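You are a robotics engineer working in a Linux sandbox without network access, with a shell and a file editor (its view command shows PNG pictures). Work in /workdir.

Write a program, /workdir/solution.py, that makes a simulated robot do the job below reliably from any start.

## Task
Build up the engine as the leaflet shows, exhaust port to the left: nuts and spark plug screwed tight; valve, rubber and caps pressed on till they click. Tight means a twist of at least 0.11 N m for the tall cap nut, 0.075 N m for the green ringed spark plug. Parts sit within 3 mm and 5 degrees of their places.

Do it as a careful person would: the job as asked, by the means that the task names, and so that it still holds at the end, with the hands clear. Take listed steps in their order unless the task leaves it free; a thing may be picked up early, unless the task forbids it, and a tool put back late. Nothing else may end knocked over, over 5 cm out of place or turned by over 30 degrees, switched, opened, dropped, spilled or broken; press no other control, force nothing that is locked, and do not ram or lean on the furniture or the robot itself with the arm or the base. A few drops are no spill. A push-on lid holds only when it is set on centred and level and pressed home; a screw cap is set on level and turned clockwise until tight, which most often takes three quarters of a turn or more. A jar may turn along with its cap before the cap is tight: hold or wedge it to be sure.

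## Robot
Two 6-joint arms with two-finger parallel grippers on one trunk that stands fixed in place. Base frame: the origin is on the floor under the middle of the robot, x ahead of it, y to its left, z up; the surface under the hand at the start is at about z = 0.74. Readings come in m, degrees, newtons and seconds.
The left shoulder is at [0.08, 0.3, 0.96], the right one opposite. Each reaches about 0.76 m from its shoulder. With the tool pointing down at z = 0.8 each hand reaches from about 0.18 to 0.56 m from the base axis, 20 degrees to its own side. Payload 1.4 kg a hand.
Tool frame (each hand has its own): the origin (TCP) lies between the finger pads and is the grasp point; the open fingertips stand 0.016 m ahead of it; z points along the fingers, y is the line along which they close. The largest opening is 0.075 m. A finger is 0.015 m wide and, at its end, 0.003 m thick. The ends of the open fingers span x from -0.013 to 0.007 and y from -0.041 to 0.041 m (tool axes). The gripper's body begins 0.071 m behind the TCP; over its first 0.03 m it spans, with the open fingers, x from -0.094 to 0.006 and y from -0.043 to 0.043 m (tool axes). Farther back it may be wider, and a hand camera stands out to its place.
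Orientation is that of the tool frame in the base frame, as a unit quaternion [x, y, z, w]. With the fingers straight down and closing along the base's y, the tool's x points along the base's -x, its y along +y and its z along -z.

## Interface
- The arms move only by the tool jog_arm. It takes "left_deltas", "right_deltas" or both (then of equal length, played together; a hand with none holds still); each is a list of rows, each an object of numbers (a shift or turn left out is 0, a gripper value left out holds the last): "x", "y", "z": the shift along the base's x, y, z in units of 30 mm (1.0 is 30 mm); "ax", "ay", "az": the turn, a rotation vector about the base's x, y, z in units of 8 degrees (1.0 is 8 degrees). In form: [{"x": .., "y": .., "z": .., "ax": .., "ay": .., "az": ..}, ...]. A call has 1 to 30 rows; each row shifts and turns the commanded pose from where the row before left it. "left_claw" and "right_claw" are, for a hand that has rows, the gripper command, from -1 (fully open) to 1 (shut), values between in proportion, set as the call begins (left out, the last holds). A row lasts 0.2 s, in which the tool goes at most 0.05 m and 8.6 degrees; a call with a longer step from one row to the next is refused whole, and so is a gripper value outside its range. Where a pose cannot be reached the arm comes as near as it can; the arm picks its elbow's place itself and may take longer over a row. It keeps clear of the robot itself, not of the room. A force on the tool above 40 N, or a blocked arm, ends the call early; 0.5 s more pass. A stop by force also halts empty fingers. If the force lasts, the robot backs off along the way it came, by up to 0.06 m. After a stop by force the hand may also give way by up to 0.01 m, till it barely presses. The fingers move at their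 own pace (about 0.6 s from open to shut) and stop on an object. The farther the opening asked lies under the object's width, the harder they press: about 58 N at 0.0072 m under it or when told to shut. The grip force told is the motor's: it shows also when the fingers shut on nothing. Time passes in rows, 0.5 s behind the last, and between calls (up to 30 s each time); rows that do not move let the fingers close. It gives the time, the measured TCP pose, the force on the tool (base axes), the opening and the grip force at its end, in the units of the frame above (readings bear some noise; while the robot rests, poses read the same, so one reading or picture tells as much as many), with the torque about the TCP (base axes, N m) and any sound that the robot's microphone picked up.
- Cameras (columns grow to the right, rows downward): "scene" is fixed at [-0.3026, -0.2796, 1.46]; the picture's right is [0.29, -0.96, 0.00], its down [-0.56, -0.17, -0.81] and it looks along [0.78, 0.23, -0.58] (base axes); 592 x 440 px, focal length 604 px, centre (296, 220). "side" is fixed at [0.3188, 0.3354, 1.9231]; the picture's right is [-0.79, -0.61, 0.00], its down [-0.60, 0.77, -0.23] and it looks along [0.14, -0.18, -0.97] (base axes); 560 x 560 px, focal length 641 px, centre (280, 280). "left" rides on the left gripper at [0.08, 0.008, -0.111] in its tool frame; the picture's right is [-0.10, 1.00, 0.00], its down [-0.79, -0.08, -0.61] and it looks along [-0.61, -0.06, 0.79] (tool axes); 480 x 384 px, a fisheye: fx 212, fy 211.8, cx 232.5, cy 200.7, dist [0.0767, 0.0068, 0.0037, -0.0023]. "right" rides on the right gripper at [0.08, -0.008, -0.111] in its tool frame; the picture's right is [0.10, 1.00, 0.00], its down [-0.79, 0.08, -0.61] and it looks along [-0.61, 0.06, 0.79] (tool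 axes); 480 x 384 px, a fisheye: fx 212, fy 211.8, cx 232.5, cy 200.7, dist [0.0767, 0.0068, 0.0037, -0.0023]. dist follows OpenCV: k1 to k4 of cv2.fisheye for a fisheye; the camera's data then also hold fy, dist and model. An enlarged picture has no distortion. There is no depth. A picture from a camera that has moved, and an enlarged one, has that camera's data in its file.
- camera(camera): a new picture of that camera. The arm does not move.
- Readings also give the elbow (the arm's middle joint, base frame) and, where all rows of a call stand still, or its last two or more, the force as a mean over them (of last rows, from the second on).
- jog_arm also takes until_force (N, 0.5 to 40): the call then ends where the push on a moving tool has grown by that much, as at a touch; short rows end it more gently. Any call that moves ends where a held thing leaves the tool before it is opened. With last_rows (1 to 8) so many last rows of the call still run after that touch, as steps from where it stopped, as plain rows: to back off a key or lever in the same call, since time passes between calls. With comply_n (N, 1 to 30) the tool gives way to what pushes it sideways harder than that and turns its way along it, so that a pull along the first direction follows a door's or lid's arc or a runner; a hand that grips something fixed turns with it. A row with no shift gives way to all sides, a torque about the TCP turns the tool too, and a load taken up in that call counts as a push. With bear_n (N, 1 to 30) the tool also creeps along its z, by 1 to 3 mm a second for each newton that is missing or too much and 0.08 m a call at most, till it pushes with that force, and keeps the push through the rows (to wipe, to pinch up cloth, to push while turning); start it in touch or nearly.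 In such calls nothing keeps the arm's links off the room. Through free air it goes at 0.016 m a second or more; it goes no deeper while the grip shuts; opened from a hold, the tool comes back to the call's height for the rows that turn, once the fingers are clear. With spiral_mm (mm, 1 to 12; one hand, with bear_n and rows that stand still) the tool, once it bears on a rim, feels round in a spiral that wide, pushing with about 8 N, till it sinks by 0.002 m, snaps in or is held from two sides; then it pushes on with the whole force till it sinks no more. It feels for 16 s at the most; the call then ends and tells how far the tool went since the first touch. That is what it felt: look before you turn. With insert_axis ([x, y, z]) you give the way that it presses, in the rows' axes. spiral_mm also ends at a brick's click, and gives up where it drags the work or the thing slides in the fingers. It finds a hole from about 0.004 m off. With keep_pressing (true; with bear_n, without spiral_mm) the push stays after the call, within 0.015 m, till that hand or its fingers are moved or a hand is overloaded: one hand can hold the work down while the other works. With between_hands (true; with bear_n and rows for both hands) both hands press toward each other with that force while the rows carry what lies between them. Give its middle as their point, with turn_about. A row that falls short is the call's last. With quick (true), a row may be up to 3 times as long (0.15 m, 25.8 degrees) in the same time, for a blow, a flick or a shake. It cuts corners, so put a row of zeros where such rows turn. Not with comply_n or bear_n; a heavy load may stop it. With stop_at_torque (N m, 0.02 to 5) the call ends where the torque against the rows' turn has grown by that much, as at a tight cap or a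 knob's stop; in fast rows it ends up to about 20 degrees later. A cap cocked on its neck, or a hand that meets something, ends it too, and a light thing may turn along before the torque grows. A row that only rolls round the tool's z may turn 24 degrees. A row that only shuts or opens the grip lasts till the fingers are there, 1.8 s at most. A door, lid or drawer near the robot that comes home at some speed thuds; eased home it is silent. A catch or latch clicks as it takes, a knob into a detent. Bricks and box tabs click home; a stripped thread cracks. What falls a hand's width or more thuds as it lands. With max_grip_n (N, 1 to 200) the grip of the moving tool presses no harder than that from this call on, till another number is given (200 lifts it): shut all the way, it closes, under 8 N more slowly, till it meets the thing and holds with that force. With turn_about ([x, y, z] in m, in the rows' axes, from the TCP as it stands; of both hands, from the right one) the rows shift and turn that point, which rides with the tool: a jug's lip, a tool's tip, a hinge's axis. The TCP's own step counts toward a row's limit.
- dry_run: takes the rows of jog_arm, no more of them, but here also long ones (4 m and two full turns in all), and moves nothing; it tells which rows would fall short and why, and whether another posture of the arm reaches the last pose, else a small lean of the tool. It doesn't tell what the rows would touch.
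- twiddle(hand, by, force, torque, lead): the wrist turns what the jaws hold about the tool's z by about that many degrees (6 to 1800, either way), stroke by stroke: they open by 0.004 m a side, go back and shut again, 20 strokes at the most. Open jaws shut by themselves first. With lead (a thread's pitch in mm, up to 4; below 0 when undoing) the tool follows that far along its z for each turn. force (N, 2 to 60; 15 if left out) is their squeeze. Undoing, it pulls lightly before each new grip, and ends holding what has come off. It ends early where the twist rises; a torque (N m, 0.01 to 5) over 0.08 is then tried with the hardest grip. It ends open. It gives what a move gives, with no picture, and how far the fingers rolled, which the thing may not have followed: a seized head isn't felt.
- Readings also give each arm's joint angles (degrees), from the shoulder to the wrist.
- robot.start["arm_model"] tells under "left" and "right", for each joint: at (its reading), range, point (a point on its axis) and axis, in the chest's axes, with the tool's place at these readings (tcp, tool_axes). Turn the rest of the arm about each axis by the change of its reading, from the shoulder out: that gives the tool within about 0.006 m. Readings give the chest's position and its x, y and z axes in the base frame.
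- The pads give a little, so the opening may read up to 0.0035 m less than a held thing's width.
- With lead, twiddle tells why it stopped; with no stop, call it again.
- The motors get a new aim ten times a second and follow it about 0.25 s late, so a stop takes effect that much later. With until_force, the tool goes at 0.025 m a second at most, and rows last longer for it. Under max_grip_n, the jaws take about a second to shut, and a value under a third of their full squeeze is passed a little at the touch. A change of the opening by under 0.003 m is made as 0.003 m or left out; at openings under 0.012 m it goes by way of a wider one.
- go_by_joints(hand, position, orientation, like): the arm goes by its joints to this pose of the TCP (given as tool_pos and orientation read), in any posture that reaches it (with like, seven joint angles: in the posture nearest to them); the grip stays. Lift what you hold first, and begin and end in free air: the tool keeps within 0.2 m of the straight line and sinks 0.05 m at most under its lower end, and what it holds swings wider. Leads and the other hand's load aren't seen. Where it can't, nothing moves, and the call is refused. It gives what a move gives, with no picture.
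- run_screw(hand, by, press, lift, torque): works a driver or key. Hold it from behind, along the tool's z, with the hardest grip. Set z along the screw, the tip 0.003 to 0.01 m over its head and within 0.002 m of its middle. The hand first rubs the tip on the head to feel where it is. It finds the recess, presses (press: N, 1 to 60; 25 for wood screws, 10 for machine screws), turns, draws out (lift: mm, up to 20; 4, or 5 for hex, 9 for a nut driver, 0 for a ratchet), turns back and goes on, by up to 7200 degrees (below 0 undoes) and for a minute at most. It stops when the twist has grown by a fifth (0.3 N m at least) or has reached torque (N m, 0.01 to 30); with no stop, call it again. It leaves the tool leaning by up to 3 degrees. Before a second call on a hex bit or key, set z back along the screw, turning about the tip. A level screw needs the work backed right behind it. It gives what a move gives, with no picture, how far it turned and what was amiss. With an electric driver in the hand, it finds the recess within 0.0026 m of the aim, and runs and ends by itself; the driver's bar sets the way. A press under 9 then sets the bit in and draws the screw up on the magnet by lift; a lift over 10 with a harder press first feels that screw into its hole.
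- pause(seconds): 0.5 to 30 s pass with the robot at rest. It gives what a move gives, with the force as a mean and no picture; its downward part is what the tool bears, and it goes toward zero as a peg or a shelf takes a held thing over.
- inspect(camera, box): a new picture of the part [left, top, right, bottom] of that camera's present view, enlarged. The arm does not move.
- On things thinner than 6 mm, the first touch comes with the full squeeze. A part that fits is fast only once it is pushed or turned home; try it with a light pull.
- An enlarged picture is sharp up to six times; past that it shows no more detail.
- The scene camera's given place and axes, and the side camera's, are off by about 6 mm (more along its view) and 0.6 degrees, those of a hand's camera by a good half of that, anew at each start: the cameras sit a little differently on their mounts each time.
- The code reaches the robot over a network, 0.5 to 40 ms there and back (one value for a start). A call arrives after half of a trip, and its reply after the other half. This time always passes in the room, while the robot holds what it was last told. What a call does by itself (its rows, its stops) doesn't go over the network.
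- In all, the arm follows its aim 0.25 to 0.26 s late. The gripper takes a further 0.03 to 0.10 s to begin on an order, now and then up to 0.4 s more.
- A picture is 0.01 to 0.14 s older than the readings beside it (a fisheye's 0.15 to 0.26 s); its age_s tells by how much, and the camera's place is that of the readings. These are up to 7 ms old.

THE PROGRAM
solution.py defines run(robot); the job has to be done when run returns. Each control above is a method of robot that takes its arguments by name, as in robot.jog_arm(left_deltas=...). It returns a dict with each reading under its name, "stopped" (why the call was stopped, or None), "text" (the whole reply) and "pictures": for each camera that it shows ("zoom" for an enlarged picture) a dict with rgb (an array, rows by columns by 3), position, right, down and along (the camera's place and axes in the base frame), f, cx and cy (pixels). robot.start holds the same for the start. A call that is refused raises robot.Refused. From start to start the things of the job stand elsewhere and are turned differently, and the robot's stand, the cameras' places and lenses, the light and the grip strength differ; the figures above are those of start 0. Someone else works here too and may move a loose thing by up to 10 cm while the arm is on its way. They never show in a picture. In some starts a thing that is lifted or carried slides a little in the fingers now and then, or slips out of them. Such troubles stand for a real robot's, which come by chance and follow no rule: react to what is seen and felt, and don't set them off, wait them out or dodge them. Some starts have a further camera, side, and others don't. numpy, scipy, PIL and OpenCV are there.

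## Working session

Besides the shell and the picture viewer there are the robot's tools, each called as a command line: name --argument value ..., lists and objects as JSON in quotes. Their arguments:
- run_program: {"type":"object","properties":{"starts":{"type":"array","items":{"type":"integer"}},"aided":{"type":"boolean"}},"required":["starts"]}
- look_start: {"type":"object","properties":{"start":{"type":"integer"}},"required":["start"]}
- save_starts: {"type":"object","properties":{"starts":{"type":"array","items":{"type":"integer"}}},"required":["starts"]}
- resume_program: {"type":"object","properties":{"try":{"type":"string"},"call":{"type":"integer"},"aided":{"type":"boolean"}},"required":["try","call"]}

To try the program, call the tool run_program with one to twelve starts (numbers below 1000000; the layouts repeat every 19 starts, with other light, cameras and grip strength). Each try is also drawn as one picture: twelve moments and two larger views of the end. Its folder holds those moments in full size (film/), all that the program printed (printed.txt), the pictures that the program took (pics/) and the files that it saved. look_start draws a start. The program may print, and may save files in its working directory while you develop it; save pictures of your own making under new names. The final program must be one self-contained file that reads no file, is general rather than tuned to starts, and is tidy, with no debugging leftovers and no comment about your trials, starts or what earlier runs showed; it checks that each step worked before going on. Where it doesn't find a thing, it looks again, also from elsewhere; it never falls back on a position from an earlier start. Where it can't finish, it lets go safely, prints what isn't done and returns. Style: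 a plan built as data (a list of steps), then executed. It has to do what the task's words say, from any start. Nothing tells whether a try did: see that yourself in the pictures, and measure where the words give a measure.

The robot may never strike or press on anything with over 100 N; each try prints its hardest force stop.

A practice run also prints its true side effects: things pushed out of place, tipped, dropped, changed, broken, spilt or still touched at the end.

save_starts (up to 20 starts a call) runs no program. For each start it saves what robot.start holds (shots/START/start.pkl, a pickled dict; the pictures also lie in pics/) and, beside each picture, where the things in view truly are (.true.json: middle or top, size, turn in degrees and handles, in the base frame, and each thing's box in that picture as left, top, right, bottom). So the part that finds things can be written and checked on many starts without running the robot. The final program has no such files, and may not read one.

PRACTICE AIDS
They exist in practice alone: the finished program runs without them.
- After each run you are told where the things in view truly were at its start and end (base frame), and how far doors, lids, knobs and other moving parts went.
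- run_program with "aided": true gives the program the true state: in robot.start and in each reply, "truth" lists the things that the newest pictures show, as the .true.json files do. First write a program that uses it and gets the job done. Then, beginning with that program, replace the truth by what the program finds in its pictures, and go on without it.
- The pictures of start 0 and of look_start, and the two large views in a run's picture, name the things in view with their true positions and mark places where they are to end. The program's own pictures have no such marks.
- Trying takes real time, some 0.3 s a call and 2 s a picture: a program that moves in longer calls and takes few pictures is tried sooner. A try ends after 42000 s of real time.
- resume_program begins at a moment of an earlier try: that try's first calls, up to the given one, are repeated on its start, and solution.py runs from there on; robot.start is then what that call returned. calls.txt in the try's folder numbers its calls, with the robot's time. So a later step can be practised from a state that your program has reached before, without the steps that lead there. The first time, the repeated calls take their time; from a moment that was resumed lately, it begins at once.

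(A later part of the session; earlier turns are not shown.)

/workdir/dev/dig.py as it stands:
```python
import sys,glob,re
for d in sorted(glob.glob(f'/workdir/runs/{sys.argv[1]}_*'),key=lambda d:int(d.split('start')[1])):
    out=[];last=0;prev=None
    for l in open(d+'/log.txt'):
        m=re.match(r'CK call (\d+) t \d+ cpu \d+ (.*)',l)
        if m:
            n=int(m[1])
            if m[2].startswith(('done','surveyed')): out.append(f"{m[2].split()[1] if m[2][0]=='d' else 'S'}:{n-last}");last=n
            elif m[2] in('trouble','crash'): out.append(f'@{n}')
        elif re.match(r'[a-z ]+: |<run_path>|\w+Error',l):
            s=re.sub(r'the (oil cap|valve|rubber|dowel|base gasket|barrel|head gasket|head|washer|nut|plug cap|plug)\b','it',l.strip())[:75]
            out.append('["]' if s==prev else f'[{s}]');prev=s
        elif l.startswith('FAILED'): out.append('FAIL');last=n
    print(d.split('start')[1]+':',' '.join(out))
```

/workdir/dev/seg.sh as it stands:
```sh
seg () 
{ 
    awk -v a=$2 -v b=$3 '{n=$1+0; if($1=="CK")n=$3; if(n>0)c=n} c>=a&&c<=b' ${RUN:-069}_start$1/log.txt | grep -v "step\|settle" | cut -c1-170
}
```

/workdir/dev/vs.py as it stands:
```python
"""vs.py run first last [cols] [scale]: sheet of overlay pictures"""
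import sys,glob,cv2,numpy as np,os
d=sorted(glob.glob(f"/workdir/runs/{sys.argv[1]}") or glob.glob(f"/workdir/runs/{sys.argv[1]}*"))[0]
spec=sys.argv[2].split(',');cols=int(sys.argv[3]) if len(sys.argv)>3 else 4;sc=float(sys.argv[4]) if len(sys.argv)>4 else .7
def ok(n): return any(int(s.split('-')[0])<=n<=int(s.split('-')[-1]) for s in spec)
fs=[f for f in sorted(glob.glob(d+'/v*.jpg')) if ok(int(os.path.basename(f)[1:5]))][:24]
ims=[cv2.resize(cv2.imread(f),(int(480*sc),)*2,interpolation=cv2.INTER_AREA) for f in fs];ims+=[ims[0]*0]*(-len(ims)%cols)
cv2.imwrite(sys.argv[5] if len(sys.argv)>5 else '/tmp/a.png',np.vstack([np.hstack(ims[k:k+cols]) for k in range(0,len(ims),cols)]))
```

run_program --starts '[104,107,108,111,113,115,116,120,124,114,118,119]'

```text
start 104: the program ran to its end; ended at 3873 s after 2381 calls; force stops 0; side effects: none; picture: runs/084_start104/film.png
truly, at the start (base frame, m): base gasket middle [0.32, 0.125, 0.755], turned -105.0 degrees; copper head gasket middle [0.351, 0.241, 0.755], turned -105.0 degrees; finned barrel middle [0.511, 0.103, 0.777], turned 93.0 degrees; cylinder head middle [0.511, 0.3, 0.756], turned -16.0 degrees; hollow dowel middle [0.662, 0.052, 0.748], turned -68.0 degrees; hollow dowel middle [0.408, -0.37, 0.748], turned -119.0 degrees; thick washer middle [0.308, -0.025, 0.756], turned -90.0 degrees; thick washer middle [0.308, -0.075, 0.756], turned -90.0 degrees; thick washer middle [0.308, -0.125, 0.756], turned -90.0 degrees; thick washer middle [0.308, -0.175, 0.756], turned -90.0 degrees; tall cap nut middle [0.392, -0.057, 0.752], turned 65.0 degrees; tall cap nut middle [0.405, -0.104, 0.747], turned -170.0 degrees; tall cap nut middle [0.35, -0.125, 0.761], turned -90.0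 degrees; tall cap nut middle [0.293, -0.274, 0.747], turned -171.0 degrees; green ringed spark plug middle [0.586, -0.253, 0.75], turned -114.0 degrees; plug cap middle [0.474, -0.322, 0.75], turned -133.0 degrees
truly, at the end (base frame, m): base gasket middle [0.491, -0.09, 0.833], turned 90.0 degrees; copper head gasket middle [0.489, -0.09, 0.898], turned -90.0 degrees; finned barrel middle [0.49, -0.079, 0.86], turned -90.0 degrees; cylinder head middle [0.49, -0.091, 0.915], turned -90.0 degrees; hollow dowel middle [0.519, -0.119, 0.835], turned -34.0 degrees; thick washer middle [0.519, -0.061, 0.912], turned -71.0 degrees; thick washer middle [0.46, -0.119, 0.912], turned -61.0 degrees; thick washer middle [0.519, -0.118, 0.912], turned -71.0 degrees; thick washer middle [0.461, -0.06, 0.912], turned -35.0 degrees; tall cap nut middle [0.461, -0.119, 0.926], turned -4.0 degrees; tall cap nut middle [0.519, -0.061, 0.926], turned 17.0 degrees; tall cap nut middle [0.519, -0.119, 0.926], turned -71.0 degrees; tall cap nut middle [0.461, -0.061, 0.926], turned 113.0 degrees; green ringed spark plug middle [0.49, -0.091, 0.934], turned 179.0 degrees; plug cap middle [0.49, -0.091, 0.962], turned -89.0 degrees; reed valve middle [0.49, -0.176, 0.824], turned 90.0 degrees
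CK call 2378 t 3864 cpu 450 done 19 plug cap
END 19 []

start 107: the program ran to its end; ended at 3471 s after 2165 calls; force stops 0; side effects: none; picture: runs/084_start107/film.png
truly, at the start (base frame, m): base gasket middle [0.228, 0.459, 0.755], turned -92.0 degrees; copper head gasket middle [0.232, 0.579, 0.755], turned -92.0 degrees; finned barrel middle [0.387, 0.444, 0.777], turned -144.0 degrees; cylinder head middle [0.406, 0.645, 0.756], turned -53.0 degrees; hollow dowel middle [0.526, 0.463, 0.748], turned -106.0 degrees; hollow dowel middle [0.301, 0.166, 0.748], turned -42.0 degrees; thick washer middle [0.208, 0.325, 0.756], turned -90.0 degrees; thick washer middle [0.208, 0.275, 0.756], turned -90.0 degrees; thick washer middle [0.208, 0.225, 0.756], turned -90.0 degrees; thick washer middle [0.208, 0.175, 0.756], turned -90.0 degrees; tall cap nut middle [0.309, 0.323, 0.75], turned 44.0 degrees; tall cap nut middle [0.301, 0.264, 0.747], turned -36.0 degrees; tall cap nut middle [0.25, 0.225, 0.761], turned -90.0 degrees; tall cap nut middle [0.195, 0.059, 0.747], turned -110.0 degrees; green ringed spark plug middle [0.619, 0.011, 0.75], turned 100.0 degrees; plug cap middle [0.234, 0.003, 0.75], turned 139.0 degrees
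truly, at the end (base frame, m): base gasket middle [0.389, 0.26, 0.833], turned -90.0 degrees; copper head gasket middle [0.39, 0.261, 0.898], turned -90.0 degrees; finned barrel middle [0.39, 0.271, 0.86], turned -89.0 degrees; cylinder head middle [0.389, 0.26, 0.915], turned -90.0 degrees; hollow dowel middle [0.419, 0.231, 0.835], turned -57.0 degrees; thick washer middle [0.361, 0.289, 0.912], turned 20.0 degrees; thick washer middle [0.419, 0.289, 0.912], turned -47.0 degrees; thick washer middle [0.361, 0.23, 0.912], turned -137.0 degrees; thick washer middle [0.419, 0.231, 0.912], turned 8.0 degrees; tall cap nut middle [0.361, 0.231, 0.926], turned 77.0 degrees; tall cap nut middle [0.361, 0.289, 0.926], turned 118.0 degrees; tall cap nut middle [0.419, 0.231, 0.926], turned -141.0 degrees; tall cap nut middle [0.419, 0.289, 0.926], turned 78.0 degrees; green ringed spark plug middle [0.389, 0.26, 0.934], turned 120.0 degrees; plug cap middle [0.389, 0.26, 0.962], turned 147.0 degrees; reed valve middle [0.39, 0.174, 0.824], turned 89.0 degrees
CK call 2163 t 3468 cpu 386 done 19 plug cap
END 19 []

start 108: the program ran to its end; ended at 3546 s after 2341 calls; force stops 0; side effects: none; picture: runs/084_start108/film.png
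truly, at the start (base frame, m): base gasket middle [0.304, 0.174, 0.755], turned -77.0 degrees; copper head gasket middle [0.276, 0.291, 0.755], turned -77.0 degrees; finned barrel middle [0.466, 0.135, 0.777], turned 27.0 degrees; cylinder head middle [0.418, 0.378, 0.756], turned 168.0 degrees; hollow dowel middle [0.606, 0.166, 0.748], turned -130.0 degrees; hollow dowel middle [0.214, -0.06, 0.748], turned 166.0 degrees; thick washer middle [0.258, 0.025, 0.756], turned -90.0 degrees; thick washer middle [0.258, -0.025, 0.756], turned -90.0 degrees; thick washer middle [0.258, -0.075, 0.756], turned -90.0 degrees; thick washer middle [0.258, -0.125, 0.756], turned -90.0 degrees; tall cap nut middle [0.367, 0.064, 0.747], turned -84.0 degrees; tall cap nut middle [0.356, -0.118, 0.747], turned -4.0 degrees; tall cap nut middle [0.333, -0.152, 0.754], turned -129.0 degrees; tall cap nut middle [0.224, -0.168, 0.751], turned -77.0 degrees; green ringed spark plug middle [0.481, -0.411, 0.771], turned -129.0 degrees; plug cap middle [0.632, -0.34, 0.75], turned 157.0 degrees
truly, at the end (base frame, m): base gasket middle [0.44, -0.04, 0.833], turned -89.0 degrees; copper head gasket middle [0.439, -0.04, 0.898], turned -90.0 degrees; finned barrel middle [0.44, -0.029, 0.86], turned -90.0 degrees; cylinder head middle [0.44, -0.041, 0.915], turned 89.0 degrees; thick washer middle [0.469, -0.012, 0.912], turned -122.0 degrees; thick washer middle [0.41, -0.069, 0.912], turned -150.0 degrees; thick washer middle [0.469, -0.07, 0.912], turned -126.0 degrees; thick washer middle [0.411, -0.012, 0.912], turned -6.0 degrees; tall cap nut middle [0.411, -0.069, 0.926], turned -55.0 degrees; tall cap nut middle [0.411, -0.011, 0.926], turned 42.0 degrees; tall cap nut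 middle [0.469, -0.069, 0.926], turned 128.0 degrees; tall cap nut middle [0.469, -0.011, 0.926], turned 147.0 degrees; green ringed spark plug middle [0.44, -0.041, 0.934], turned -61.0 degrees; plug cap middle [0.44, -0.041, 0.962], turned 149.0 degrees; reed valve middle [0.44, -0.126, 0.824], turned -90.0 degrees; inlet rubber middle [0.44, -0.126, 0.851], turned -135.0 degrees
CK call 2338 t 3536 cpu 366 done 19 plug cap
END 19 []

start 111: the program ran to its end; ended at 3963 s after 2599 calls; force stops 0; side effects: none; picture: runs/084_start111/film.png
truly, at the start (base frame, m): base gasket middle [0.28, 0.164, 0.755], turned -97.0 degrees; copper head gasket middle [0.296, 0.283, 0.755], turned -97.0 degrees; finned barrel middle [0.44, 0.126, 0.777], turned 118.0 degrees; cylinder head middle [0.441, 0.286, 0.756], turned -80.0 degrees; hollow dowel middle [0.488, 0.005, 0.754], turned -15.0 degrees; hollow dowel middle [0.213, 0.069, 0.748], turned 175.0 degrees; thick washer middle [0.258, 0.025, 0.756], turned -90.0 degrees; thick washer middle [0.258, -0.025, 0.756], turned -90.0 degrees; thick washer middle [0.258, -0.075, 0.756], turned -90.0 degrees; thick washer middle [0.258, -0.125, 0.756], turned -90.0 degrees; tall cap nut middle [0.346, 0.045, 0.747], turned -179.0 degrees; tall cap nut middle [0.346, -0.067, 0.746], turned -166.0 degrees; tall cap nut middle [0.298, -0.101, 0.754], turned 91.0 degrees; tall cap nut middle [0.328, -0.135, 0.754], turned 5.0 degrees; green ringed spark plug middle [0.529, -0.198, 0.753], turned 0.0 degrees; plug cap middle [0.306, -0.273, 0.75], turned 166.0 degrees
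truly, at the end (base frame, m): base gasket middle [0.44, -0.041, 0.833], turned 91.0 degrees; copper head gasket middle [0.439, -0.04, 0.898], turned -180.0 degrees; finned barrel middle [0.44, -0.03, 0.86], turned -90.0 degrees; cylinder head middle [0.44, -0.04, 0.915], turned -91.0 degrees; hollow dowel middle [0.411, -0.011, 0.835], turned 168.0 degrees; hollow dowel middle [0.469, -0.069, 0.835], turned 168.0 degrees; thick washer middle [0.41, -0.011, 0.912], turned -71.0 degrees; thick washer middle [0.469, -0.011, 0.912], turned -61.0 degrees; thick washer middle [0.469, -0.07, 0.912], turned -73.0 degrees; thick washer middle [0.411, -0.069, 0.912], turned -43.0 degrees; tall cap nut middle [0.469, -0.011, 0.926], turned 144.0 degrees; tall cap nut middle [0.411, -0.011, 0.926], turned 177.0 degrees; tall cap nut middle [0.411, -0.069, 0.926], turned 174.0 degrees; tall cap nut middle [0.469, -0.069, 0.926], turned 138.0 degrees; green ringed spark plug middle [0.44, -0.04, 0.934], turned -121.0 degrees; plug cap middle [0.44, -0.04, 0.962], turned -115.0 degrees
CK call 2594 t 3951 cpu 431 done 19 plug cap
END 19 []

start 113: the program ran to its end; ended at 3361 s after 2139 calls; force stops 0; side effects: none; picture: runs/084_start113/film.png
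truly, at the start (base frame, m): base gasket middle [0.352, 0.232, 0.755], turned -79.0 degrees; copper head gasket middle [0.33, 0.349, 0.755], turned -79.0 degrees; finned barrel middle [0.641, -0.035, 0.777], turned -178.0 degrees; cylinder head middle [0.481, 0.403, 0.756], turned 16.0 degrees; hollow dowel middle [0.352, 0.037, 0.756], turned -62.0 degrees; thick washer middle [0.308, 0.075, 0.756], turned -90.0 degrees; thick washer middle [0.308, 0.025, 0.756], turned -90.0 degrees; thick washer middle [0.308, -0.025, 0.756], turned -90.0 degrees; thick washer middle [0.308, -0.075, 0.756], turned -90.0 degrees; tall cap nut middle [0.383, 0.042, 0.754], turned -104.0 degrees; tall cap nut middle [0.249, 0.004, 0.747], turned 149.0 degrees; tall cap nut middle [0.346, -0.243, 0.747], turned 138.0 degrees; tall cap nut middle [0.42, -0.093, 0.753], turned -128.0 degrees; green ringed spark plug middle [0.477, -0.233, 0.749], turned 71.0 degrees; plug cap middle [0.559, -0.224, 0.75], turned -36.0 degrees; reed valve middle [0.711, -0.244, 0.762], turned 76.0 degrees
truly, at the end (base frame, m): base gasket middle [0.489, 0.01, 0.833], turned -90.0 degrees; copper head gasket middle [0.489, 0.011, 0.898], turned 180.0 degrees; finned barrel middle [0.49, 0.02, 0.86], turned -91.0 degrees; cylinder head middle [0.49, 0.01, 0.915], turned -91.0 degrees; hollow dowel middle [0.519, -0.019, 0.835], turned -59.0 degrees; thick washer middle [0.519, 0.039, 0.912], turned -108.0 degrees; thick washer middle [0.462, -0.019, 0.912], turned -58.0 degrees; thick washer middle [0.519, -0.019, 0.912], turned -80.0 degrees; thick washer middle [0.461, 0.04, 0.912], turned -112.0 degrees; tall cap nut middle [0.461, 0.039, 0.926], turned 149.0 degrees; tall cap nut middle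 [0.519, 0.039, 0.926], turned 106.0 degrees; tall cap nut middle [0.461, -0.019, 0.926], turned 161.0 degrees; tall cap nut middle [0.519, -0.019, 0.926], turned 135.0 degrees; green ringed spark plug middle [0.49, 0.01, 0.934], turned 118.0 degrees; plug cap middle [0.49, 0.01, 0.962], turned -7.0 degrees; reed valve middle [0.49, -0.076, 0.824], turned 90.0 degrees
CK call 2137 t 3355 cpu 347 done 19 plug cap
END 19 []

start 115: the program ran to its end; ended at 3681 s after 2367 calls; force stops 0; side effects: none; picture: runs/084_start115/film.png
truly, at the start (base frame, m): base gasket middle [0.28, 0.121, 0.755], turned -85.0 degrees; copper head gasket middle [0.269, 0.241, 0.755], turned -85.0 degrees; finned barrel middle [0.415, 0.088, 0.777], turned -66.0 degrees; cylinder head middle [0.431, 0.293, 0.756], turned -84.0 degrees; hollow dowel middle [0.527, -0.141, 0.748], turned -106.0 degrees; hollow dowel middle [0.515, -0.236, 0.748], turned 165.0 degrees; thick washer middle [0.2, -0.032, 0.756], turned -92.0 degrees; thick washer middle [0.199, -0.082, 0.756], turned -92.0 degrees; thick washer middle [0.197, -0.132, 0.756], turned -92.0 degrees; thick washer middle [0.196, -0.182, 0.756], turned -92.0 degrees; tall cap nut middle [0.31, 0.04, 0.747], turned -117.0 degrees; tall cap nut middle [0.268, -0.111, 0.754], turned 87.0 degrees; tall cap nut middle [0.33, -0.179, 0.753], turned 160.0 degrees; tall cap nut middle [0.238, -0.184, 0.761], turned -92.0 degrees; green ringed spark plug middle [0.359, -0.291, 0.751], turned -48.0 degrees; plug cap middle [0.526, -0.278, 0.75], turned -17.0 degrees
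truly, at the end (base frame, m): base gasket middle [0.389, -0.09, 0.833], turned 90.0 degrees; copper head gasket middle [0.389, -0.09, 0.898], turned 90.0 degrees; finned barrel middle [0.39, -0.079, 0.86], turned -90.0 degrees; cylinder head middle [0.39, -0.09, 0.915], turned -91.0 degrees; hollow dowel middle [0.419, -0.119, 0.835], turned -114.0 degrees; hollow dowel middle [0.361, -0.061, 0.835], turned -140.0 degrees; thick washer middle [0.406, -0.115, 0.912], turned 21.0 degrees; thick washer middle [0.361, -0.118, 0.912], turned 21.0 degrees; thick washer middle [0.361, -0.061, 0.912], turned -116.0 degrees; thick washer middle [0.419, -0.061, 0.912], turned 20.0 degrees; tall cap nut middle [0.361, -0.119, 0.926], turned 119.0 degrees; tall cap nut middle [0.419, -0.119, 0.926], turned -16.0 degrees; tall cap nut middle [0.419, -0.061, 0.926], turned 79.0 degrees; tall cap nut middle [0.361, -0.061, 0.926], turned -89.0 degrees; green ringed spark plug middle [0.39, -0.09, 0.934], turned -75.0 degrees; plug cap middle [0.39, -0.09, 0.962], turned 172.0 degrees
CK call 2364 t 3671 cpu 437 done 19 plug cap
END 19 []

start 116: the program ran to its end; ended at 3516 s after 2270 calls; force stops 0; side effects: none; picture: runs/084_start116/film.png
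truly, at the start (base frame, m): base gasket middle [0.362, 0.07, 0.755], turned -90.0 degrees; copper head gasket middle [0.362, 0.19, 0.755], turned -90.0 degrees; finned barrel middle [0.56, -0.003, 0.777], turned -106.0 degrees; cylinder head middle [0.535, 0.171, 0.756], turned 133.0 degrees; hollow dowel middle [0.435, 0.264, 0.748], turned -134.0 degrees; hollow dowel middle [0.602, -0.404, 0.748], turned 145.0 degrees; thick washer middle [0.358, -0.075, 0.756], turned -90.0 degrees; thick washer middle [0.358, -0.125, 0.756], turned -90.0 degrees; thick washer middle [0.358, -0.175, 0.756], turned -90.0 degrees; thick washer middle [0.358, -0.225, 0.756], turned -90.0 degrees; tall cap nut middle [0.316, -0.056, 0.747], turned -10.0 degrees; tall cap nut middle [0.443, -0.1, 0.751], turned 112.0 degrees; tall cap nut middle [0.455, -0.188, 0.747], turned 177.0 degrees; tall cap nut middle [0.307, -0.313, 0.747], turned 61.0 degrees; green ringed spark plug middle [0.506, -0.37, 0.75], turned -115.0 degrees; plug cap middle [0.708, -0.264, 0.75], turned 58.0 degrees
truly, at the end (base frame, m): base gasket middle [0.539, -0.14, 0.833], turned -89.0 degrees; copper head gasket middle [0.54, -0.139, 0.898], turned -90.0 degrees; finned barrel middle [0.54, -0.129, 0.86], turned -89.0 degrees; cylinder head middle [0.54, -0.141, 0.915], turned 90.0 degrees; hollow dowel middle [0.569, -0.169, 0.835], turned -169.0 degrees; hollow dowel middle [0.511, -0.111, 0.835], turned -174.0 degrees; thick washer middle [0.569, -0.112, 0.912], turned -51.0 degrees; thick washer middle [0.511, -0.169, 0.912], turned -16.0 degrees; thick washer middle [0.569, -0.169, 0.912], turned 28.0 degrees; thick washer middle [0.511, -0.111, 0.912], turned -9.0 degrees; tall cap nut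 middle [0.511, -0.169, 0.926], turned 72.0 degrees; tall cap nut middle [0.569, -0.111, 0.926], turned 121.0 degrees; tall cap nut middle [0.569, -0.169, 0.926], turned -164.0 degrees; tall cap nut middle [0.511, -0.111, 0.926], turned 129.0 degrees; green ringed spark plug middle [0.54, -0.141, 0.934], turned -75.0 degrees; plug cap middle [0.54, -0.141, 0.962], turned 156.0 degrees
CK call 2267 t 3509 cpu 312 done 19 plug cap
END 19 []

start 120: the program ran to its end; ended at 3226 s after 2038 calls; force stops 0; side effects: none; picture: runs/084_start120/film.png
truly, at the start (base frame, m): base gasket middle [0.515, 0.145, 0.755], turned -140.0 degrees; copper head gasket middle [0.606, 0.223, 0.755], turned -140.0 degrees; finned barrel middle [0.597, -0.013, 0.777], turned 123.0 degrees; cylinder head middle [0.759, 0.074, 0.756], turned -122.0 degrees; hollow dowel middle [0.672, 0.033, 0.748], turned -135.0 degrees; hollow dowel middle [0.563, -0.162, 0.754], turned 31.0 degrees; thick washer middle [0.412, 0.047, 0.756], turned -135.0 degrees; thick washer middle [0.377, 0.012, 0.756], turned -135.0 degrees; thick washer middle [0.342, -0.023, 0.756], turned -135.0 degrees; thick washer middle [0.306, -0.059, 0.756], turned -135.0 degrees; tall cap nut middle [0.442, 0.018, 0.761], turned -135.0 degrees; tall cap nut middle [0.407, -0.018, 0.761], turned -135.0 degrees; tall cap nut middle [0.371, -0.053, 0.761], turned -135.0 degrees; tall cap nut middle [0.287, -0.153, 0.747], turned 59.0 degrees; green ringed spark plug middle [0.266, -0.195, 0.75], turned 88.0 degrees; plug cap middle [0.522, -0.4, 0.75], turned -20.0 degrees
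truly, at the end (base frame, m): base gasket middle [0.495, -0.128, 0.833], turned -134.0 degrees; copper head gasket middle [0.496, -0.128, 0.898], turned -135.0 degrees; finned barrel middle [0.503, -0.12, 0.86], turned -135.0 degrees; cylinder head middle [0.495, -0.127, 0.915], turned -135.0 degrees; hollow dowel middle [0.495, -0.086, 0.835], turned -146.0 degrees; hollow dowel middle [0.495, -0.169, 0.835], turned -47.0 degrees; thick washer middle [0.536, -0.127, 0.912], turned -47.0 degrees; thick washer middle [0.454, -0.127, 0.912], turned -53.0 degrees; thick washer middle [0.495, -0.168, 0.912], turned -72.0 degrees; thick washer middle [0.495, -0.086, 0.912], turned 161.0 degrees; tall cap nut middle [0.536, -0.127, 0.926], turned -156.0 degrees; tall cap nut middle [0.495, -0.086, 0.926], turned -140.0 degrees; tall cap nut middle [0.495, -0.168, 0.926], turned -152.0 degrees; tall cap nut middle [0.454, -0.127, 0.926], turned 39.0 degrees; green ringed spark plug middle [0.495, -0.127, 0.934], turned -135.0 degrees; plug cap middle [0.495, -0.127, 0.962], turned -154.0 degrees
CK call 2035 t 3217 cpu 381 done 19 plug cap
END 19 []

start 124: the program ran to its end; ended at 3370 s after 2120 calls; force stops 0; side effects: none; picture: runs/084_start124/film.png
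truly, at the start (base frame, m): base gasket middle [0.351, 0.209, 0.755], turned -95.0 degrees; copper head gasket middle [0.361, 0.328, 0.755], turned -95.0 degrees; finned barrel middle [0.516, 0.255, 0.777], turned -121.0 degrees; cylinder head middle [0.448, 0.46, 0.756], turned 27.0 degrees; hollow dowel middle [0.497, 0.128, 0.748], turned 134.0 degrees; thick washer middle [0.308, 0.075, 0.756], turned -90.0 degrees; thick washer middle [0.308, 0.025, 0.756], turned -90.0 degrees; thick washer middle [0.308, -0.025, 0.756], turned -90.0 degrees; thick washer middle [0.308, -0.075, 0.756], turned -90.0 degrees; tall cap nut middle [0.273, 0.164, 0.747], turned -91.0 degrees; tall cap nut middle [0.247, 0.102, 0.747], turned 90.0 degrees; tall cap nut middle [0.337, 0.004, 0.754], turned -66.0 degrees; tall cap nut middle [0.274, -0.056, 0.751], turned -85.0 degrees; green ringed spark plug middle [0.425, -0.111, 0.756], turned 81.0 degrees; plug cap middle [0.429, -0.198, 0.75], turned -112.0 degrees; reed valve middle [0.6, -0.308, 0.762], turned 62.0 degrees
truly, at the end (base frame, m): base gasket middle [0.49, 0.01, 0.833], turned -90.0 degrees; copper head gasket middle [0.49, 0.011, 0.898], turned -90.0 degrees; finned barrel middle [0.49, 0.02, 0.86], turned -90.0 degrees; cylinder head middle [0.49, 0.01, 0.915], turned -91.0 degrees; hollow dowel middle [0.519, -0.019, 0.835], turned -170.0 degrees; thick washer middle [0.519, 0.039, 0.912], turned -107.0 degrees; thick washer middle [0.461, -0.019, 0.912], turned -36.0 degrees; thick washer middle [0.519, -0.019, 0.912], turned -74.0 degrees; thick washer middle [0.461, 0.039, 0.912], turned -109.0 degrees; tall cap nut middle [0.461, -0.019, 0.926], turned 71.0 degrees; tall cap nut middle [0.461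, 0.039, 0.926], turned 152.0 degrees; tall cap nut middle [0.519, -0.019, 0.926], turned 59.0 degrees; tall cap nut middle [0.519, 0.039, 0.926], turned 86.0 degrees; green ringed spark plug middle [0.49, 0.01, 0.934], turned -149.0 degrees; plug cap middle [0.49, 0.01, 0.962], turned -173.0 degrees; reed valve middle [0.49, -0.076, 0.824], turned 90.0 degrees
CK call 2118 t 3363 cpu 384 done 19 plug cap
END 19 []

start 114: the program ran to its end; ended at 3953 s after 2795 calls; force stops 0; side effects: none; picture: runs/084_start114/film.png
truly, at the start (base frame, m): base gasket middle [0.546, 0.226, 0.755], turned -135.0 degrees; copper head gasket middle [0.631, 0.312, 0.755], turned -135.0 degrees; finned barrel middle [0.677, 0.128, 0.777], turned -108.0 degrees; cylinder head middle [0.797, 0.244, 0.756], turned -70.0 degrees; hollow dowel middle [0.549, 0.329, 0.748], turned 131.0 degrees; hollow dowel middle [0.577, -0.137, 0.748], turned -74.0 degrees; thick washer middle [0.412, 0.118, 0.756], turned -135.0 degrees; thick washer middle [0.377, 0.083, 0.756], turned -135.0 degrees; thick washer middle [0.342, 0.047, 0.756], turned -135.0 degrees; thick washer middle [0.306, 0.012, 0.756], turned -135.0 degrees; tall cap nut middle [0.446, 0.052, 0.754], turned 167.0 degrees; tall cap nut middle [0.337, 0.097, 0.747], turned -22.0 degrees; tall cap nut middle [0.412, 0.011, 0.754], turned 81.0 degrees; tall cap nut middle [0.253, -0.034, 0.752], turned -47.0 degrees; green ringed spark plug middle [0.323, -0.139, 0.757], turned -135.0 degrees; plug cap middle [0.477, -0.206, 0.75], turned 31.0 degrees
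truly, at the end (base frame, m): base gasket middle [0.495, -0.057, 0.833], turned -135.0 degrees; copper head gasket middle [0.495, -0.056, 0.898], turned -135.0 degrees; finned barrel middle [0.503, -0.049, 0.86], turned -135.0 degrees; cylinder head middle [0.496, -0.056, 0.915], turned -135.0 degrees; hollow dowel middle [0.495, -0.015, 0.835], turned 92.0 degrees; hollow dowel middle [0.495, -0.098, 0.835], turned -81.0 degrees; thick washer middle [0.536, -0.056, 0.912], turned -76.0 degrees; thick washer middle [0.454, -0.057, 0.912], turned -49.0 degrees; thick washer middle [0.496, -0.097, 0.912], turned -64.0 degrees; thick washer middle [0.495, -0.015, 0.912], turned 170.0 degrees; tall cap nut middle [0.495, -0.016, 0.926], turned 27.0 degrees; tall cap nut middle [0.454, -0.057, 0.926], turned 113.0 degrees; tall cap nut middle [0.495, -0.098, 0.926], turned 117.0 degrees; tall cap nut middle [0.536, -0.057, 0.926], turned 38.0 degrees; green ringed spark plug middle [0.496, -0.056, 0.934], turned -136.0 degrees; plug cap middle [0.496, -0.056, 0.962], turned -179.0 degrees
CK call 2792 t 3944 cpu 440 done 19 plug cap
END 19 []

start 118: the program ran to its end; ended at 3387 s after 2101 calls; force stops 0; side effects: none; picture: runs/084_start118/film.png
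truly, at the start (base frame, m): base gasket middle [0.569, 0.177, 0.755], turned -125.0 degrees; copper head gasket middle [0.637, 0.275, 0.755], turned -125.0 degrees; finned barrel middle [0.659, -0.001, 0.777], turned -9.0 degrees; cylinder head middle [0.751, 0.141, 0.756], turned -94.0 degrees; hollow dowel middle [0.561, 0.042, 0.748], turned -7.0 degrees; hollow dowel middle [0.341, 0.056, 0.748], turned 175.0 degrees; thick washer middle [0.448, 0.083, 0.756], turned -135.0 degrees; thick washer middle [0.412, 0.047, 0.756], turned -135.0 degrees; thick washer middle [0.377, 0.012, 0.756], turned -135.0 degrees; thick washer middle [0.342, -0.023, 0.756], turned -135.0 degrees; tall cap nut middle [0.433, 0.14, 0.747], turned 21.0 degrees; tall cap nut middle [0.442, 0.018, 0.761], turned -135.0 degrees; tall cap nut middle [0.421, -0.037, 0.754], turned -42.0 degrees; tall cap nut middle [0.373, -0.082, 0.754], turned -158.0 degrees; green ringed spark plug middle [0.326, -0.17, 0.75], turned 35.0 degrees; plug cap middle [0.509, -0.366, 0.75], turned -61.0 degrees
truly, at the end (base frame, m): base gasket middle [0.531, -0.092, 0.833], turned -135.0 degrees; copper head gasket middle [0.531, -0.091, 0.898], turned -135.0 degrees; finned barrel middle [0.538, -0.085, 0.86], turned -135.0 degrees; cylinder head middle [0.53, -0.092, 0.915], turned -134.0 degrees; hollow dowel middle [0.53, -0.133, 0.835], turned 25.0 degrees; hollow dowel middle [0.531, -0.051, 0.835], turned -167.0 degrees; thick washer middle [0.572, -0.091, 0.912], turned -75.0 degrees; thick washer middle [0.489, -0.092, 0.912], turned -44.0 degrees; thick washer middle [0.53, -0.132, 0.912], turned -56.0 degrees; thick washer middle [0.53, -0.051, 0.912], turned -53.0 degrees; tall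 cap nut middle [0.571, -0.092, 0.926], turned 132.0 degrees; tall cap nut middle [0.489, -0.092, 0.926], turned -152.0 degrees; tall cap nut middle [0.53, -0.133, 0.926], turned 74.0 degrees; tall cap nut middle [0.53, -0.051, 0.926], turned 138.0 degrees; green ringed spark plug middle [0.53, -0.092, 0.934], turned 149.0 degrees; plug cap middle [0.53, -0.092, 0.962], turned -165.0 degrees
CK call 2098 t 3378 cpu 312 done 19 plug cap
END 19 []

start 119: the program ran to its end; ended at 3761 s after 2531 calls; force stops 0; side effects: none; picture: runs/084_start119/film.png
truly, at the start (base frame, m): base gasket middle [0.587, 0.174, 0.755], turned -144.0 degrees; copper head gasket middle [0.684, 0.245, 0.755], turned -144.0 degrees; finned barrel middle [0.633, -0.012, 0.777], turned -121.0 degrees; cylinder head middle [0.759, 0.124, 0.756], turned 81.0 degrees; hollow dowel middle [0.257, -0.061, 0.748], turned -103.0 degrees; hollow dowel middle [0.55, -0.25, 0.748], turned 63.0 degrees; thick washer middle [0.448, 0.083, 0.756], turned -135.0 degrees; thick washer middle [0.412, 0.047, 0.756], turned -135.0 degrees; thick washer middle [0.377, 0.012, 0.756], turned -135.0 degrees; thick washer middle [0.342, -0.023, 0.756], turned -135.0 degrees; tall cap nut middle [0.513, 0.073, 0.754], turned 154.0 degrees; tall cap nut middle [0.483, -0.014, 0.747], turned -33.0 degrees; tall cap nut middle [0.329, 0.041, 0.747], turned -77.0 degrees; tall cap nut middle [0.384, -0.076, 0.754], turned -83.0 degrees; green ringed spark plug middle [0.502, -0.309, 0.75], turned -168.0 degrees; plug cap middle [0.213, -0.22, 0.75], turned -144.0 degrees
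truly, at the end (base frame, m): base gasket middle [0.53, -0.092, 0.833], turned -134.0 degrees; copper head gasket middle [0.531, -0.091, 0.898], turned -135.0 degrees; finned barrel middle [0.538, -0.084, 0.86], turned -135.0 degrees; cylinder head middle [0.531, -0.092, 0.915], turned 45.0 degrees; hollow dowel middle [0.53, -0.051, 0.835], turned -63.0 degrees; hollow dowel middle [0.53, -0.133, 0.835], turned 43.0 degrees; thick washer middle [0.572, -0.092, 0.912], turned -80.0 degrees; thick washer middle [0.489, -0.092, 0.912], turned -59.0 degrees; thick washer middle [0.53, -0.133, 0.912], turned -60.0 degrees; thick washer middle [0.53, -0.051, 0.912], turned -103.0 degrees; tall cap nut middle [0.53, -0.051, 0.926], turned 28.0 degrees; tall cap nut middle [0.571, -0.092, 0.926], turned 74.0 degrees; tall cap nut middle [0.489, -0.092, 0.926], turned 28.0 degrees; tall cap nut middle [0.53, -0.133, 0.926], turned 34.0 degrees; green ringed spark plug middle [0.531, -0.092, 0.934], turned 135.0 degrees; plug cap middle [0.531, -0.092, 0.962], turned -157.0 degrees
CK call 2528 t 3752 cpu 345 done 19 plug cap
END 19 []
```

```bash
cd /workdir/runs; python3 ../dev/dig.py 084 2>&1 | cut -c1-260 | head -60; grep -n "washer" 084_start115/log.txt | grep "CK\|locate\|washer:" | cut -c1-170; grep "standing" 084_start115/log.txt | tail -5
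```

```text
104: S:123 1:57 2:58 3:55 4:61 5:70 6:72 7:120 8:63 9:54 10:55 11:65 12:50 13:62 14:220 15:204 16:237 [nut: no hold on it serves] @1789 [nut: the right arm was stopped: stopped in row 8 (right hand): the held thi] @1918 17:551 18:140 19:61
107: S:124 1:60 2:86 3:66 4:57 5:51 6:75 7:117 8:66 9:59 10:67 11:50 12:71 13:76 14:191 15:177 16:222 17:274 18:147 19:127
108: S:121 1:69 2:75 3:59 4:73 5:62 [base gasket: it does not go home] @605 ["] @681 6:247 7:80 8:143 9:89 10:64 11:69 12:54 13:55 14:177 15:190 16:207 17:278 18:175 19:51
111: S:126 1:104 2:62 3:58 4:90 [dowel: it is not where it was] @454 5:234 6:80 7:114 8:122 9:65 10:65 11:73 [washer: the fingers have missed it] @1215 12:78 13:61 14:259 15:217 16:237 17:269 18:181 19:99
113: S:121 1:62 2:78 3:80 4:54 5:50 6:76 7:130 8:60 9:56 10:56 11:59 12:62 13:72 14:207 15:224 [nut: the right arm was stopped: stopped in row 8 (right hand): the held thi] @1469 16:231 17:198 18:195 19:66
114: S:99 1:70 2:72 3:96 4:52 5:55 6:67 7:97 [head gasket: no head gasket is to be found] @744 8:306 9:114 10:46 11:45 12:56 13:70 14:243 15:207 16:242 [nut: it does not go on] @2153 ["] @2267 17:609 18:172 19:74
115: S:122 1:70 2:116 3:60 4:50 5:74 6:77 7:85 8:83 9:57 10:105 11:96 12:94 13:87 14:240 15:243 16:185 17:252 18:209 19:59
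116: S:166 1:72 2:80 3:64 4:127 5:69 6:70 7:93 8:59 [head: the right arm was stopped: stopped in row 8 (right hand): the held th] @822 9:84 10:60 11:73 12:57 13:66 14:214 15:205 16:187 17:233 18:160 19:128
118: S:101 1:85 [valve: it is not where it was] @202 2:93 3:75 4:57 5:49 6:55 7:143 8:71 9:97 10:50 11:63 12:57 13:51 14:236 15:186 16:189 17:234 18:142 19:64
119: S:98 1:70 2:93 3:84 4:54 5:66 6:92 7:101 8:50 [head: the fingers have missed it] @731 [head: the left arm was stopped: stopped in row 13 (left hand): the held thi] @755 9:131 10:62 [washer: it does not go on] @1052 11:186 12:72 13:97 14:219 15:245 16:231 
120: S:99 1:121 2:76 3:64 4:64 5:112 6:57 7:76 8:47 9:117 10:56 11:58 12:42 13:61 14:206 15:182 16:210 17:188 18:146 19:53
124: S:126 1:84 2:63 3:62 4:52 5:59 6:63 7:73 8:75 9:79 10:67 11:56 12:54 13:86 14:197 15:203 16:229 17:258 18:167 [plug cap: the left arm was stopped: stopped in row 7 (left hand): the held ] @2115 19:65
580:CK call 897 t 1061 cpu 197 placed washer
582:899 locate washer [0.91 0.46 0.26 0.2 ] [-0.6  -0.02  0.04 -0.08  0.06 -0.  ]
584:CK call 899 t 1061 cpu 197 done 10 washer
649:CK call 993 t 1214 cpu 246 placed washer
651:995 locate washer [0.91 0.55 0.35 0.4 ] [-0.05 -0.1   0.1   0.15 -0.2   0.07]
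653:CK call 995 t 1214 cpu 246 done 11 washer
717:CK call 1087 t 1328 cpu 263 placed washer
719:1089 locate washer [0.88 0.44 0.27 0.23] [-0.62  0.16 -0.26  0.31 -0.66 -0.01]
721:CK call 1089 t 1328 cpu 263 done 12 washer
769:CK call 1158 t 1416 cpu 281 placed washer
771:1160 locate washer [0.28 0.34 0.57 0.98] [-0.32  0.24 10.8   1.45 -4.97 -0.01]
782:1176 locate washer [0.77 0.34 0.29 0.2 ] [-0.36  0.33 -0.13 -0.55  0.74 -0.02]
784:CK call 1176 t 1439 cpu 284 done 13 washer
995 standing 0.13 False
1089 standing -0.19 False
1160 standing 11.28 False
1176 standing -0.04 False
2364 standing 0.12 True
```

```bash
cd /workdir/runs; . ../dev/seg.sh; RUN=084 seg 115 1135 1180 | grep -v "line up" | head -50; cd ../dev; python3 vs.py 084_start115 1155-1177 4 0.8
```

```text
1135 lock left [0.87] [-0.89 -0.43 -0.24 -0.02  0.03 -0.04]
1135 off [2.29 0.99] height 5.42 [-0.98 -0.55 -0.01]
1139 lock left [0.88] [ 0.5   0.36  0.18 -0.03 -0.26  0.24]
1139 off [ 2.11 -2.35] height 2.78 [-0.66 -0.04 -0.  ]
1143 lock left [0.87] [ 0.04 -0.2   0.22  0.1   0.13 -0.2 ]
1143 off [ 0.13 -0.24] height 2.10 [-0.68  0.41 -0.  ]
1147 lock left [0.87] [-0.32  0.08 -0.27 -0.   -0.05  0.05]
1147 off [-0.   -0.71] height 7.47 [-0.84  0.45 -0.01]
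1151 lock left [0.87] [ 0.01 -0.06  0.1  -0.28 -0.09  0.23]
1151 off [-0.41 -0.15] height 7.37 [-0.31  0.59 -0.01]
1152   sink 11.87 short 0.52
1155 lock left [0.86] [ 0.74  0.29 -0.04 -0.04 -0.    0.05]
1155 lowered [ 0.28  0.48 -3.55  0.41 -0.2   0.  ]
CK call 1158 t 1416 cpu 281 placed washer
1159 lock left [0.49 0.48 0.6  0.58] [-0.69 -0.39 -1.36  0.15 -0.01 -0.34]
1160 locate washer [0.28 0.34 0.57 0.98] [-0.32  0.24 10.8   1.45 -4.97 -0.01]
1160 standing 11.28 False
1166 lock right [0.78] [-1.29  1.17  0.6   0.35 -0.38  0.26]
1168 lock right [0.8] [-0.3  -0.99 -0.39 -0.1   0.03 -0.14]
1171   sink 7.00 short 1.51
1175 lock right [0.78 0.78 0.78 0.45] [ 0.72 -0.48 -0.2   0.1   0.04 -0.15]
1176 locate washer [0.77 0.34 0.29 0.2 ] [-0.36  0.33 -0.13 -0.55  0.74 -0.02]
1176 standing -0.04 False
CK call 1176 t 1439 cpu 284 done 13 washer
```

View /tmp/a.png

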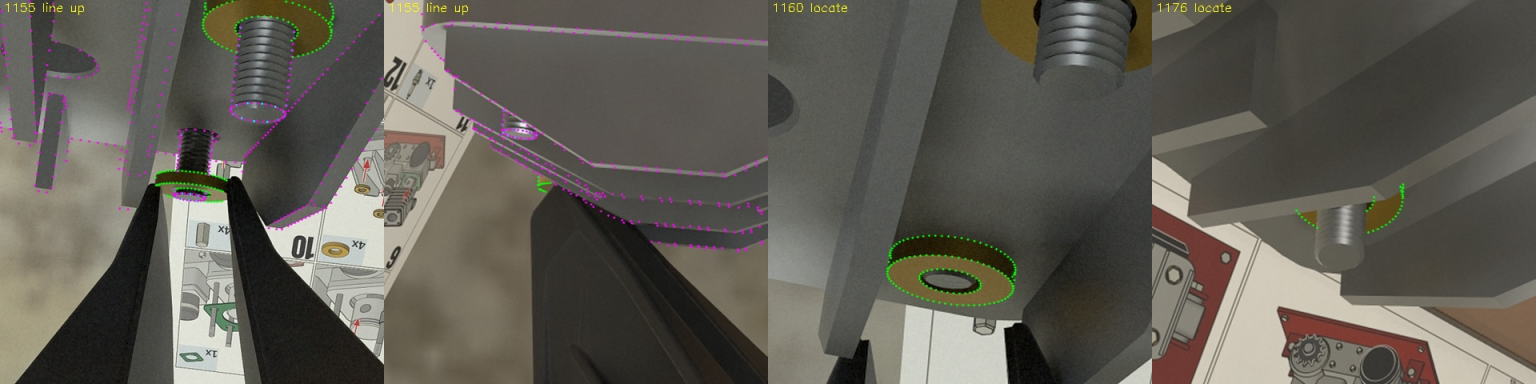

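```bash
cd /workdir/runs; . ../dev/seg.sh; RUN=084 seg 115 870 900 | grep -v "line up\|lock" | head -20; echo; RUN=084 seg 115 1177 1300 | grep -v "line up\|lock\|twist\|down" | head -40; cd ../dev; cat vs.py; ls ../runs/084_start115/v*.jpg | sed 's/.*\/v//' | awk -F_ '$1>885&&$1<1260{printf "%s ",$1}'
```

```text
870 triangulate [0.92 0.9  0.9  0.91 0.9  0.91] [ 0.09 -0.15  0.11  0.03 -0.39  0.14]
874 off [1.95 1.05] height 5.38 [ 0.46 -1.26  0.01]
878 off [0.15 1.24] height 4.53 [ 0.41 -0.34  0.01]
882 off [ 0.4  -0.59] height 4.68 [ 0.3  -0.16  0.01]
886 off [-0.17 -0.77] height 4.72 [0.22 0.12 0.01]
890 off [ 0.47 -0.16] height 4.76 [ 0.54 -0.25  0.01]
891   sink 9.26 short 1.38
894 lowered [-0.64 -0.05 -2.12 -0.39  0.63 -0.  ]
CK call 897 t 1061 cpu 197 placed washer
899 locate washer [0.91 0.46 0.26 0.2 ] [-0.6  -0.02  0.04 -0.08  0.06 -0.  ]
899 standing 0.05 False
CK call 899 t 1061 cpu 197 done 10 washer

1183 look at nut (array([-2.03,  0.07, -0.08, -0.05,  0.11, -1.2 ]), 1.09)
1183 plan nut 5.99 [('left', 'hold 123 lean 90', 'skew 0', 40, ([-0.17, 0.03, 0.01], 0.0)), ('left', 'hold 26 lean 60', 'skew 0', 29, ([0.03, 0.03, 0.18], 1.0))]
1188 level [-0.5  -0.6  -0.15  0.08  0.12 -0.16]
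1189 examine nut 0.93 [-1.27  0.95  0.41  0.16  0.09 -0.  ]
1191 examine nut 0.90 [ 0.52  0.08  0.08 -0.16 -0.17  0.09]
1193 examine nut 0.99 [-1.24 -0.03  0.04 -0.58  0.13  0.1 ]
1199 grip 25.30 of 26.00 33.10 [ 0.36 -0.35  0.32 -0.27 -0.4  -0.74]
1201 load nut 0.99 148 [ 0.21  0.33  0.18 -0.89  1.41 -0.4 ] opening 25.30
1204 load nut 0.99 148 [ 0.04  0.04 -0.09 -0.07 -0.02 -0.05] opening 25.30
1205 level [-1.28  0.1  -0.73  0.13  0.27  0.06]
1217 look at nut (array([ 1.19, -0.53,  0.27, -0.04, -0.06, -0.9 ]), 1.08)
1217 plan nut 2.57 [('left', 'hold 26 lean 60', 'skew 0', 29, ([0.03, 0.03, 0.18], 1.0))]
1221 level [ 0.22 -0.44 -0.52 -0.01 -0.15 -0.11]
1222 examine nut 0.92 [-0.39 -0.18  0.38  1.35 -0.56 -0.02]
1224 examine nut 0.90 [ 0.66 -0.88  0.73 -0.81  0.23 -0.13]
1226 examine nut 0.87 [ 0.27  0.25  0.   -0.15  0.11  0.05]
1237 grip 14.10 of 15.00 33.00 [ 0.78 -0.33  1.33  1.   -0.16 -0.53]
1239 load nut 0.87 185 [ 0.64  0.21 -0.47 -0.08  0.63  0.55] opening 14.10
1242 load nut 0.96 186 [ 0.09  0.1  -0.16 -0.1   0.17 -0.05] opening 14.10
1244 watched True
1247 load nut 0.96 186 [ 0.05  0.01 -0.08 -0.03  0.03 -0.03] opening 14.10
1249 triangulate [0.94 0.92 0.92 0.92 0.92 0.84] [ 0.32 -0.08  0.07 -0.16 -0.54 -0.24]
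1253 off [0.85 1.14] height 7.23 [-0.59 -0.83 -0.01]
1257 off [ 1.79 -0.15] height 4.51 [-0.7  -0.87 -0.01]
1261 off [ 0.42 -1.43] height 2.70 [-1.65 -0.19 -0.  ]
1265 off [ 0.52 -1.01] height 2.42 [-1.09 -0.34 -0.  ]
1269 off [-0.08 -0.98] height 2.93 [-1.09 -0.14 -0.  ]
1273 off [ 0.02 -0.34] height 3.05 [-0.22 -0.37 -0.  ]
1274   sink 9.05 short 2.76
1275   sink 9.05 short -0.58
1278 lowered [-0.3  -0.05 -4.91  0.16 -0.28  0.  ]
1279   sink 3.00 short 3.02
1280   sink 3.00 short 2.89
1281 start 60.00 [-0.43 -0.36  5.5   0.13 -0.38 -0.6 ]
CK call 1285 t 1581 cpu 303 placed nut
1287 locate nut [0.93 0.69 0.68 0.65 0.57 0.59 0.56 0.42 0.45 0.69 0.53 0.57] [-0.17  0.35 -0.33 -0.08  0.03  0.12]
1287 stroke right 17 24.00
1294 gauge 0.88 [ 0.02 -0.12  5.32] tilt 0.32 phase 15.54
"""vs.py run first last [cols] [scale]: sheet of overlay pictures"""
import sys,glob,cv2,numpy as np,os
d=sorted(glob.glob(f"/workdir/runs/{sys.argv[1]}") or glob.glob(f"/workdir/runs/{sys.argv[1]}*"))[0]
spec=sys.argv[2].split(',');cols=int(sys.argv[3]) if len(sys.argv)>3 else 4;sc=float(sys.argv[4]) if len(sys.argv)>4 else .7
def ok(n): return any(int(s.split('-')[0])<=n<=int(s.split('-')[-1]) for s in spec)
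fs=[f for f in sorted(glob.glob(d+'/v*.jpg')) if ok(int(os.path.basename(f)[1:5]))][:24]
ims=[cv2.resize(cv2.imread(f),(int(480*sc),)*2,interpolation=cv2.INTER_AREA) for f in fs];ims+=[ims[0]*0]*(-len(ims)%cols)
cv2.imwrite(sys.argv[5] if len(sys.argv)>5 else '/tmp/a.png',np.vstack([np.hstack(ims[k:k+cols]) for k in range(0,len(ims),cols)]))
0886 0886 0890 0890 0894 0894 0899 0907 0907 0913 0915 0917 0921 0924 0937 0937 0942 0944 0946 0960 0963 0968 0970 0970 0974 0974 0978 0978 0982 0982 0986 0986 0990 0990 0995 1003 1003 1008 1010 1012 1017 1018 1022 1035 1035 1040 1042 1044 1058 1061 1066 1068 1068 1072 1072 1076 1076 1080 1080 1084 1084 1089 1097 1097 1104 1106 1108 1114 1115 1118 1120 1121 1123 1124 1129 1131 1131 1135 1135 1139 1139 1143 1143 1147 1147 1151 1151 1155 1155 1160 1176 1183 1183 1189 1191 1193 1201 1204 1217 1217 1222 1224 1226 1239 1242 1247 1249 1249 1253 1253 1257 1257 
```

```bash
cd /workdir/dev; python3 vs.py 084_start115 890-899,970,995,1068,1089,1131,1160,1253,1287 5 0.66
```

```text
(no output)
```

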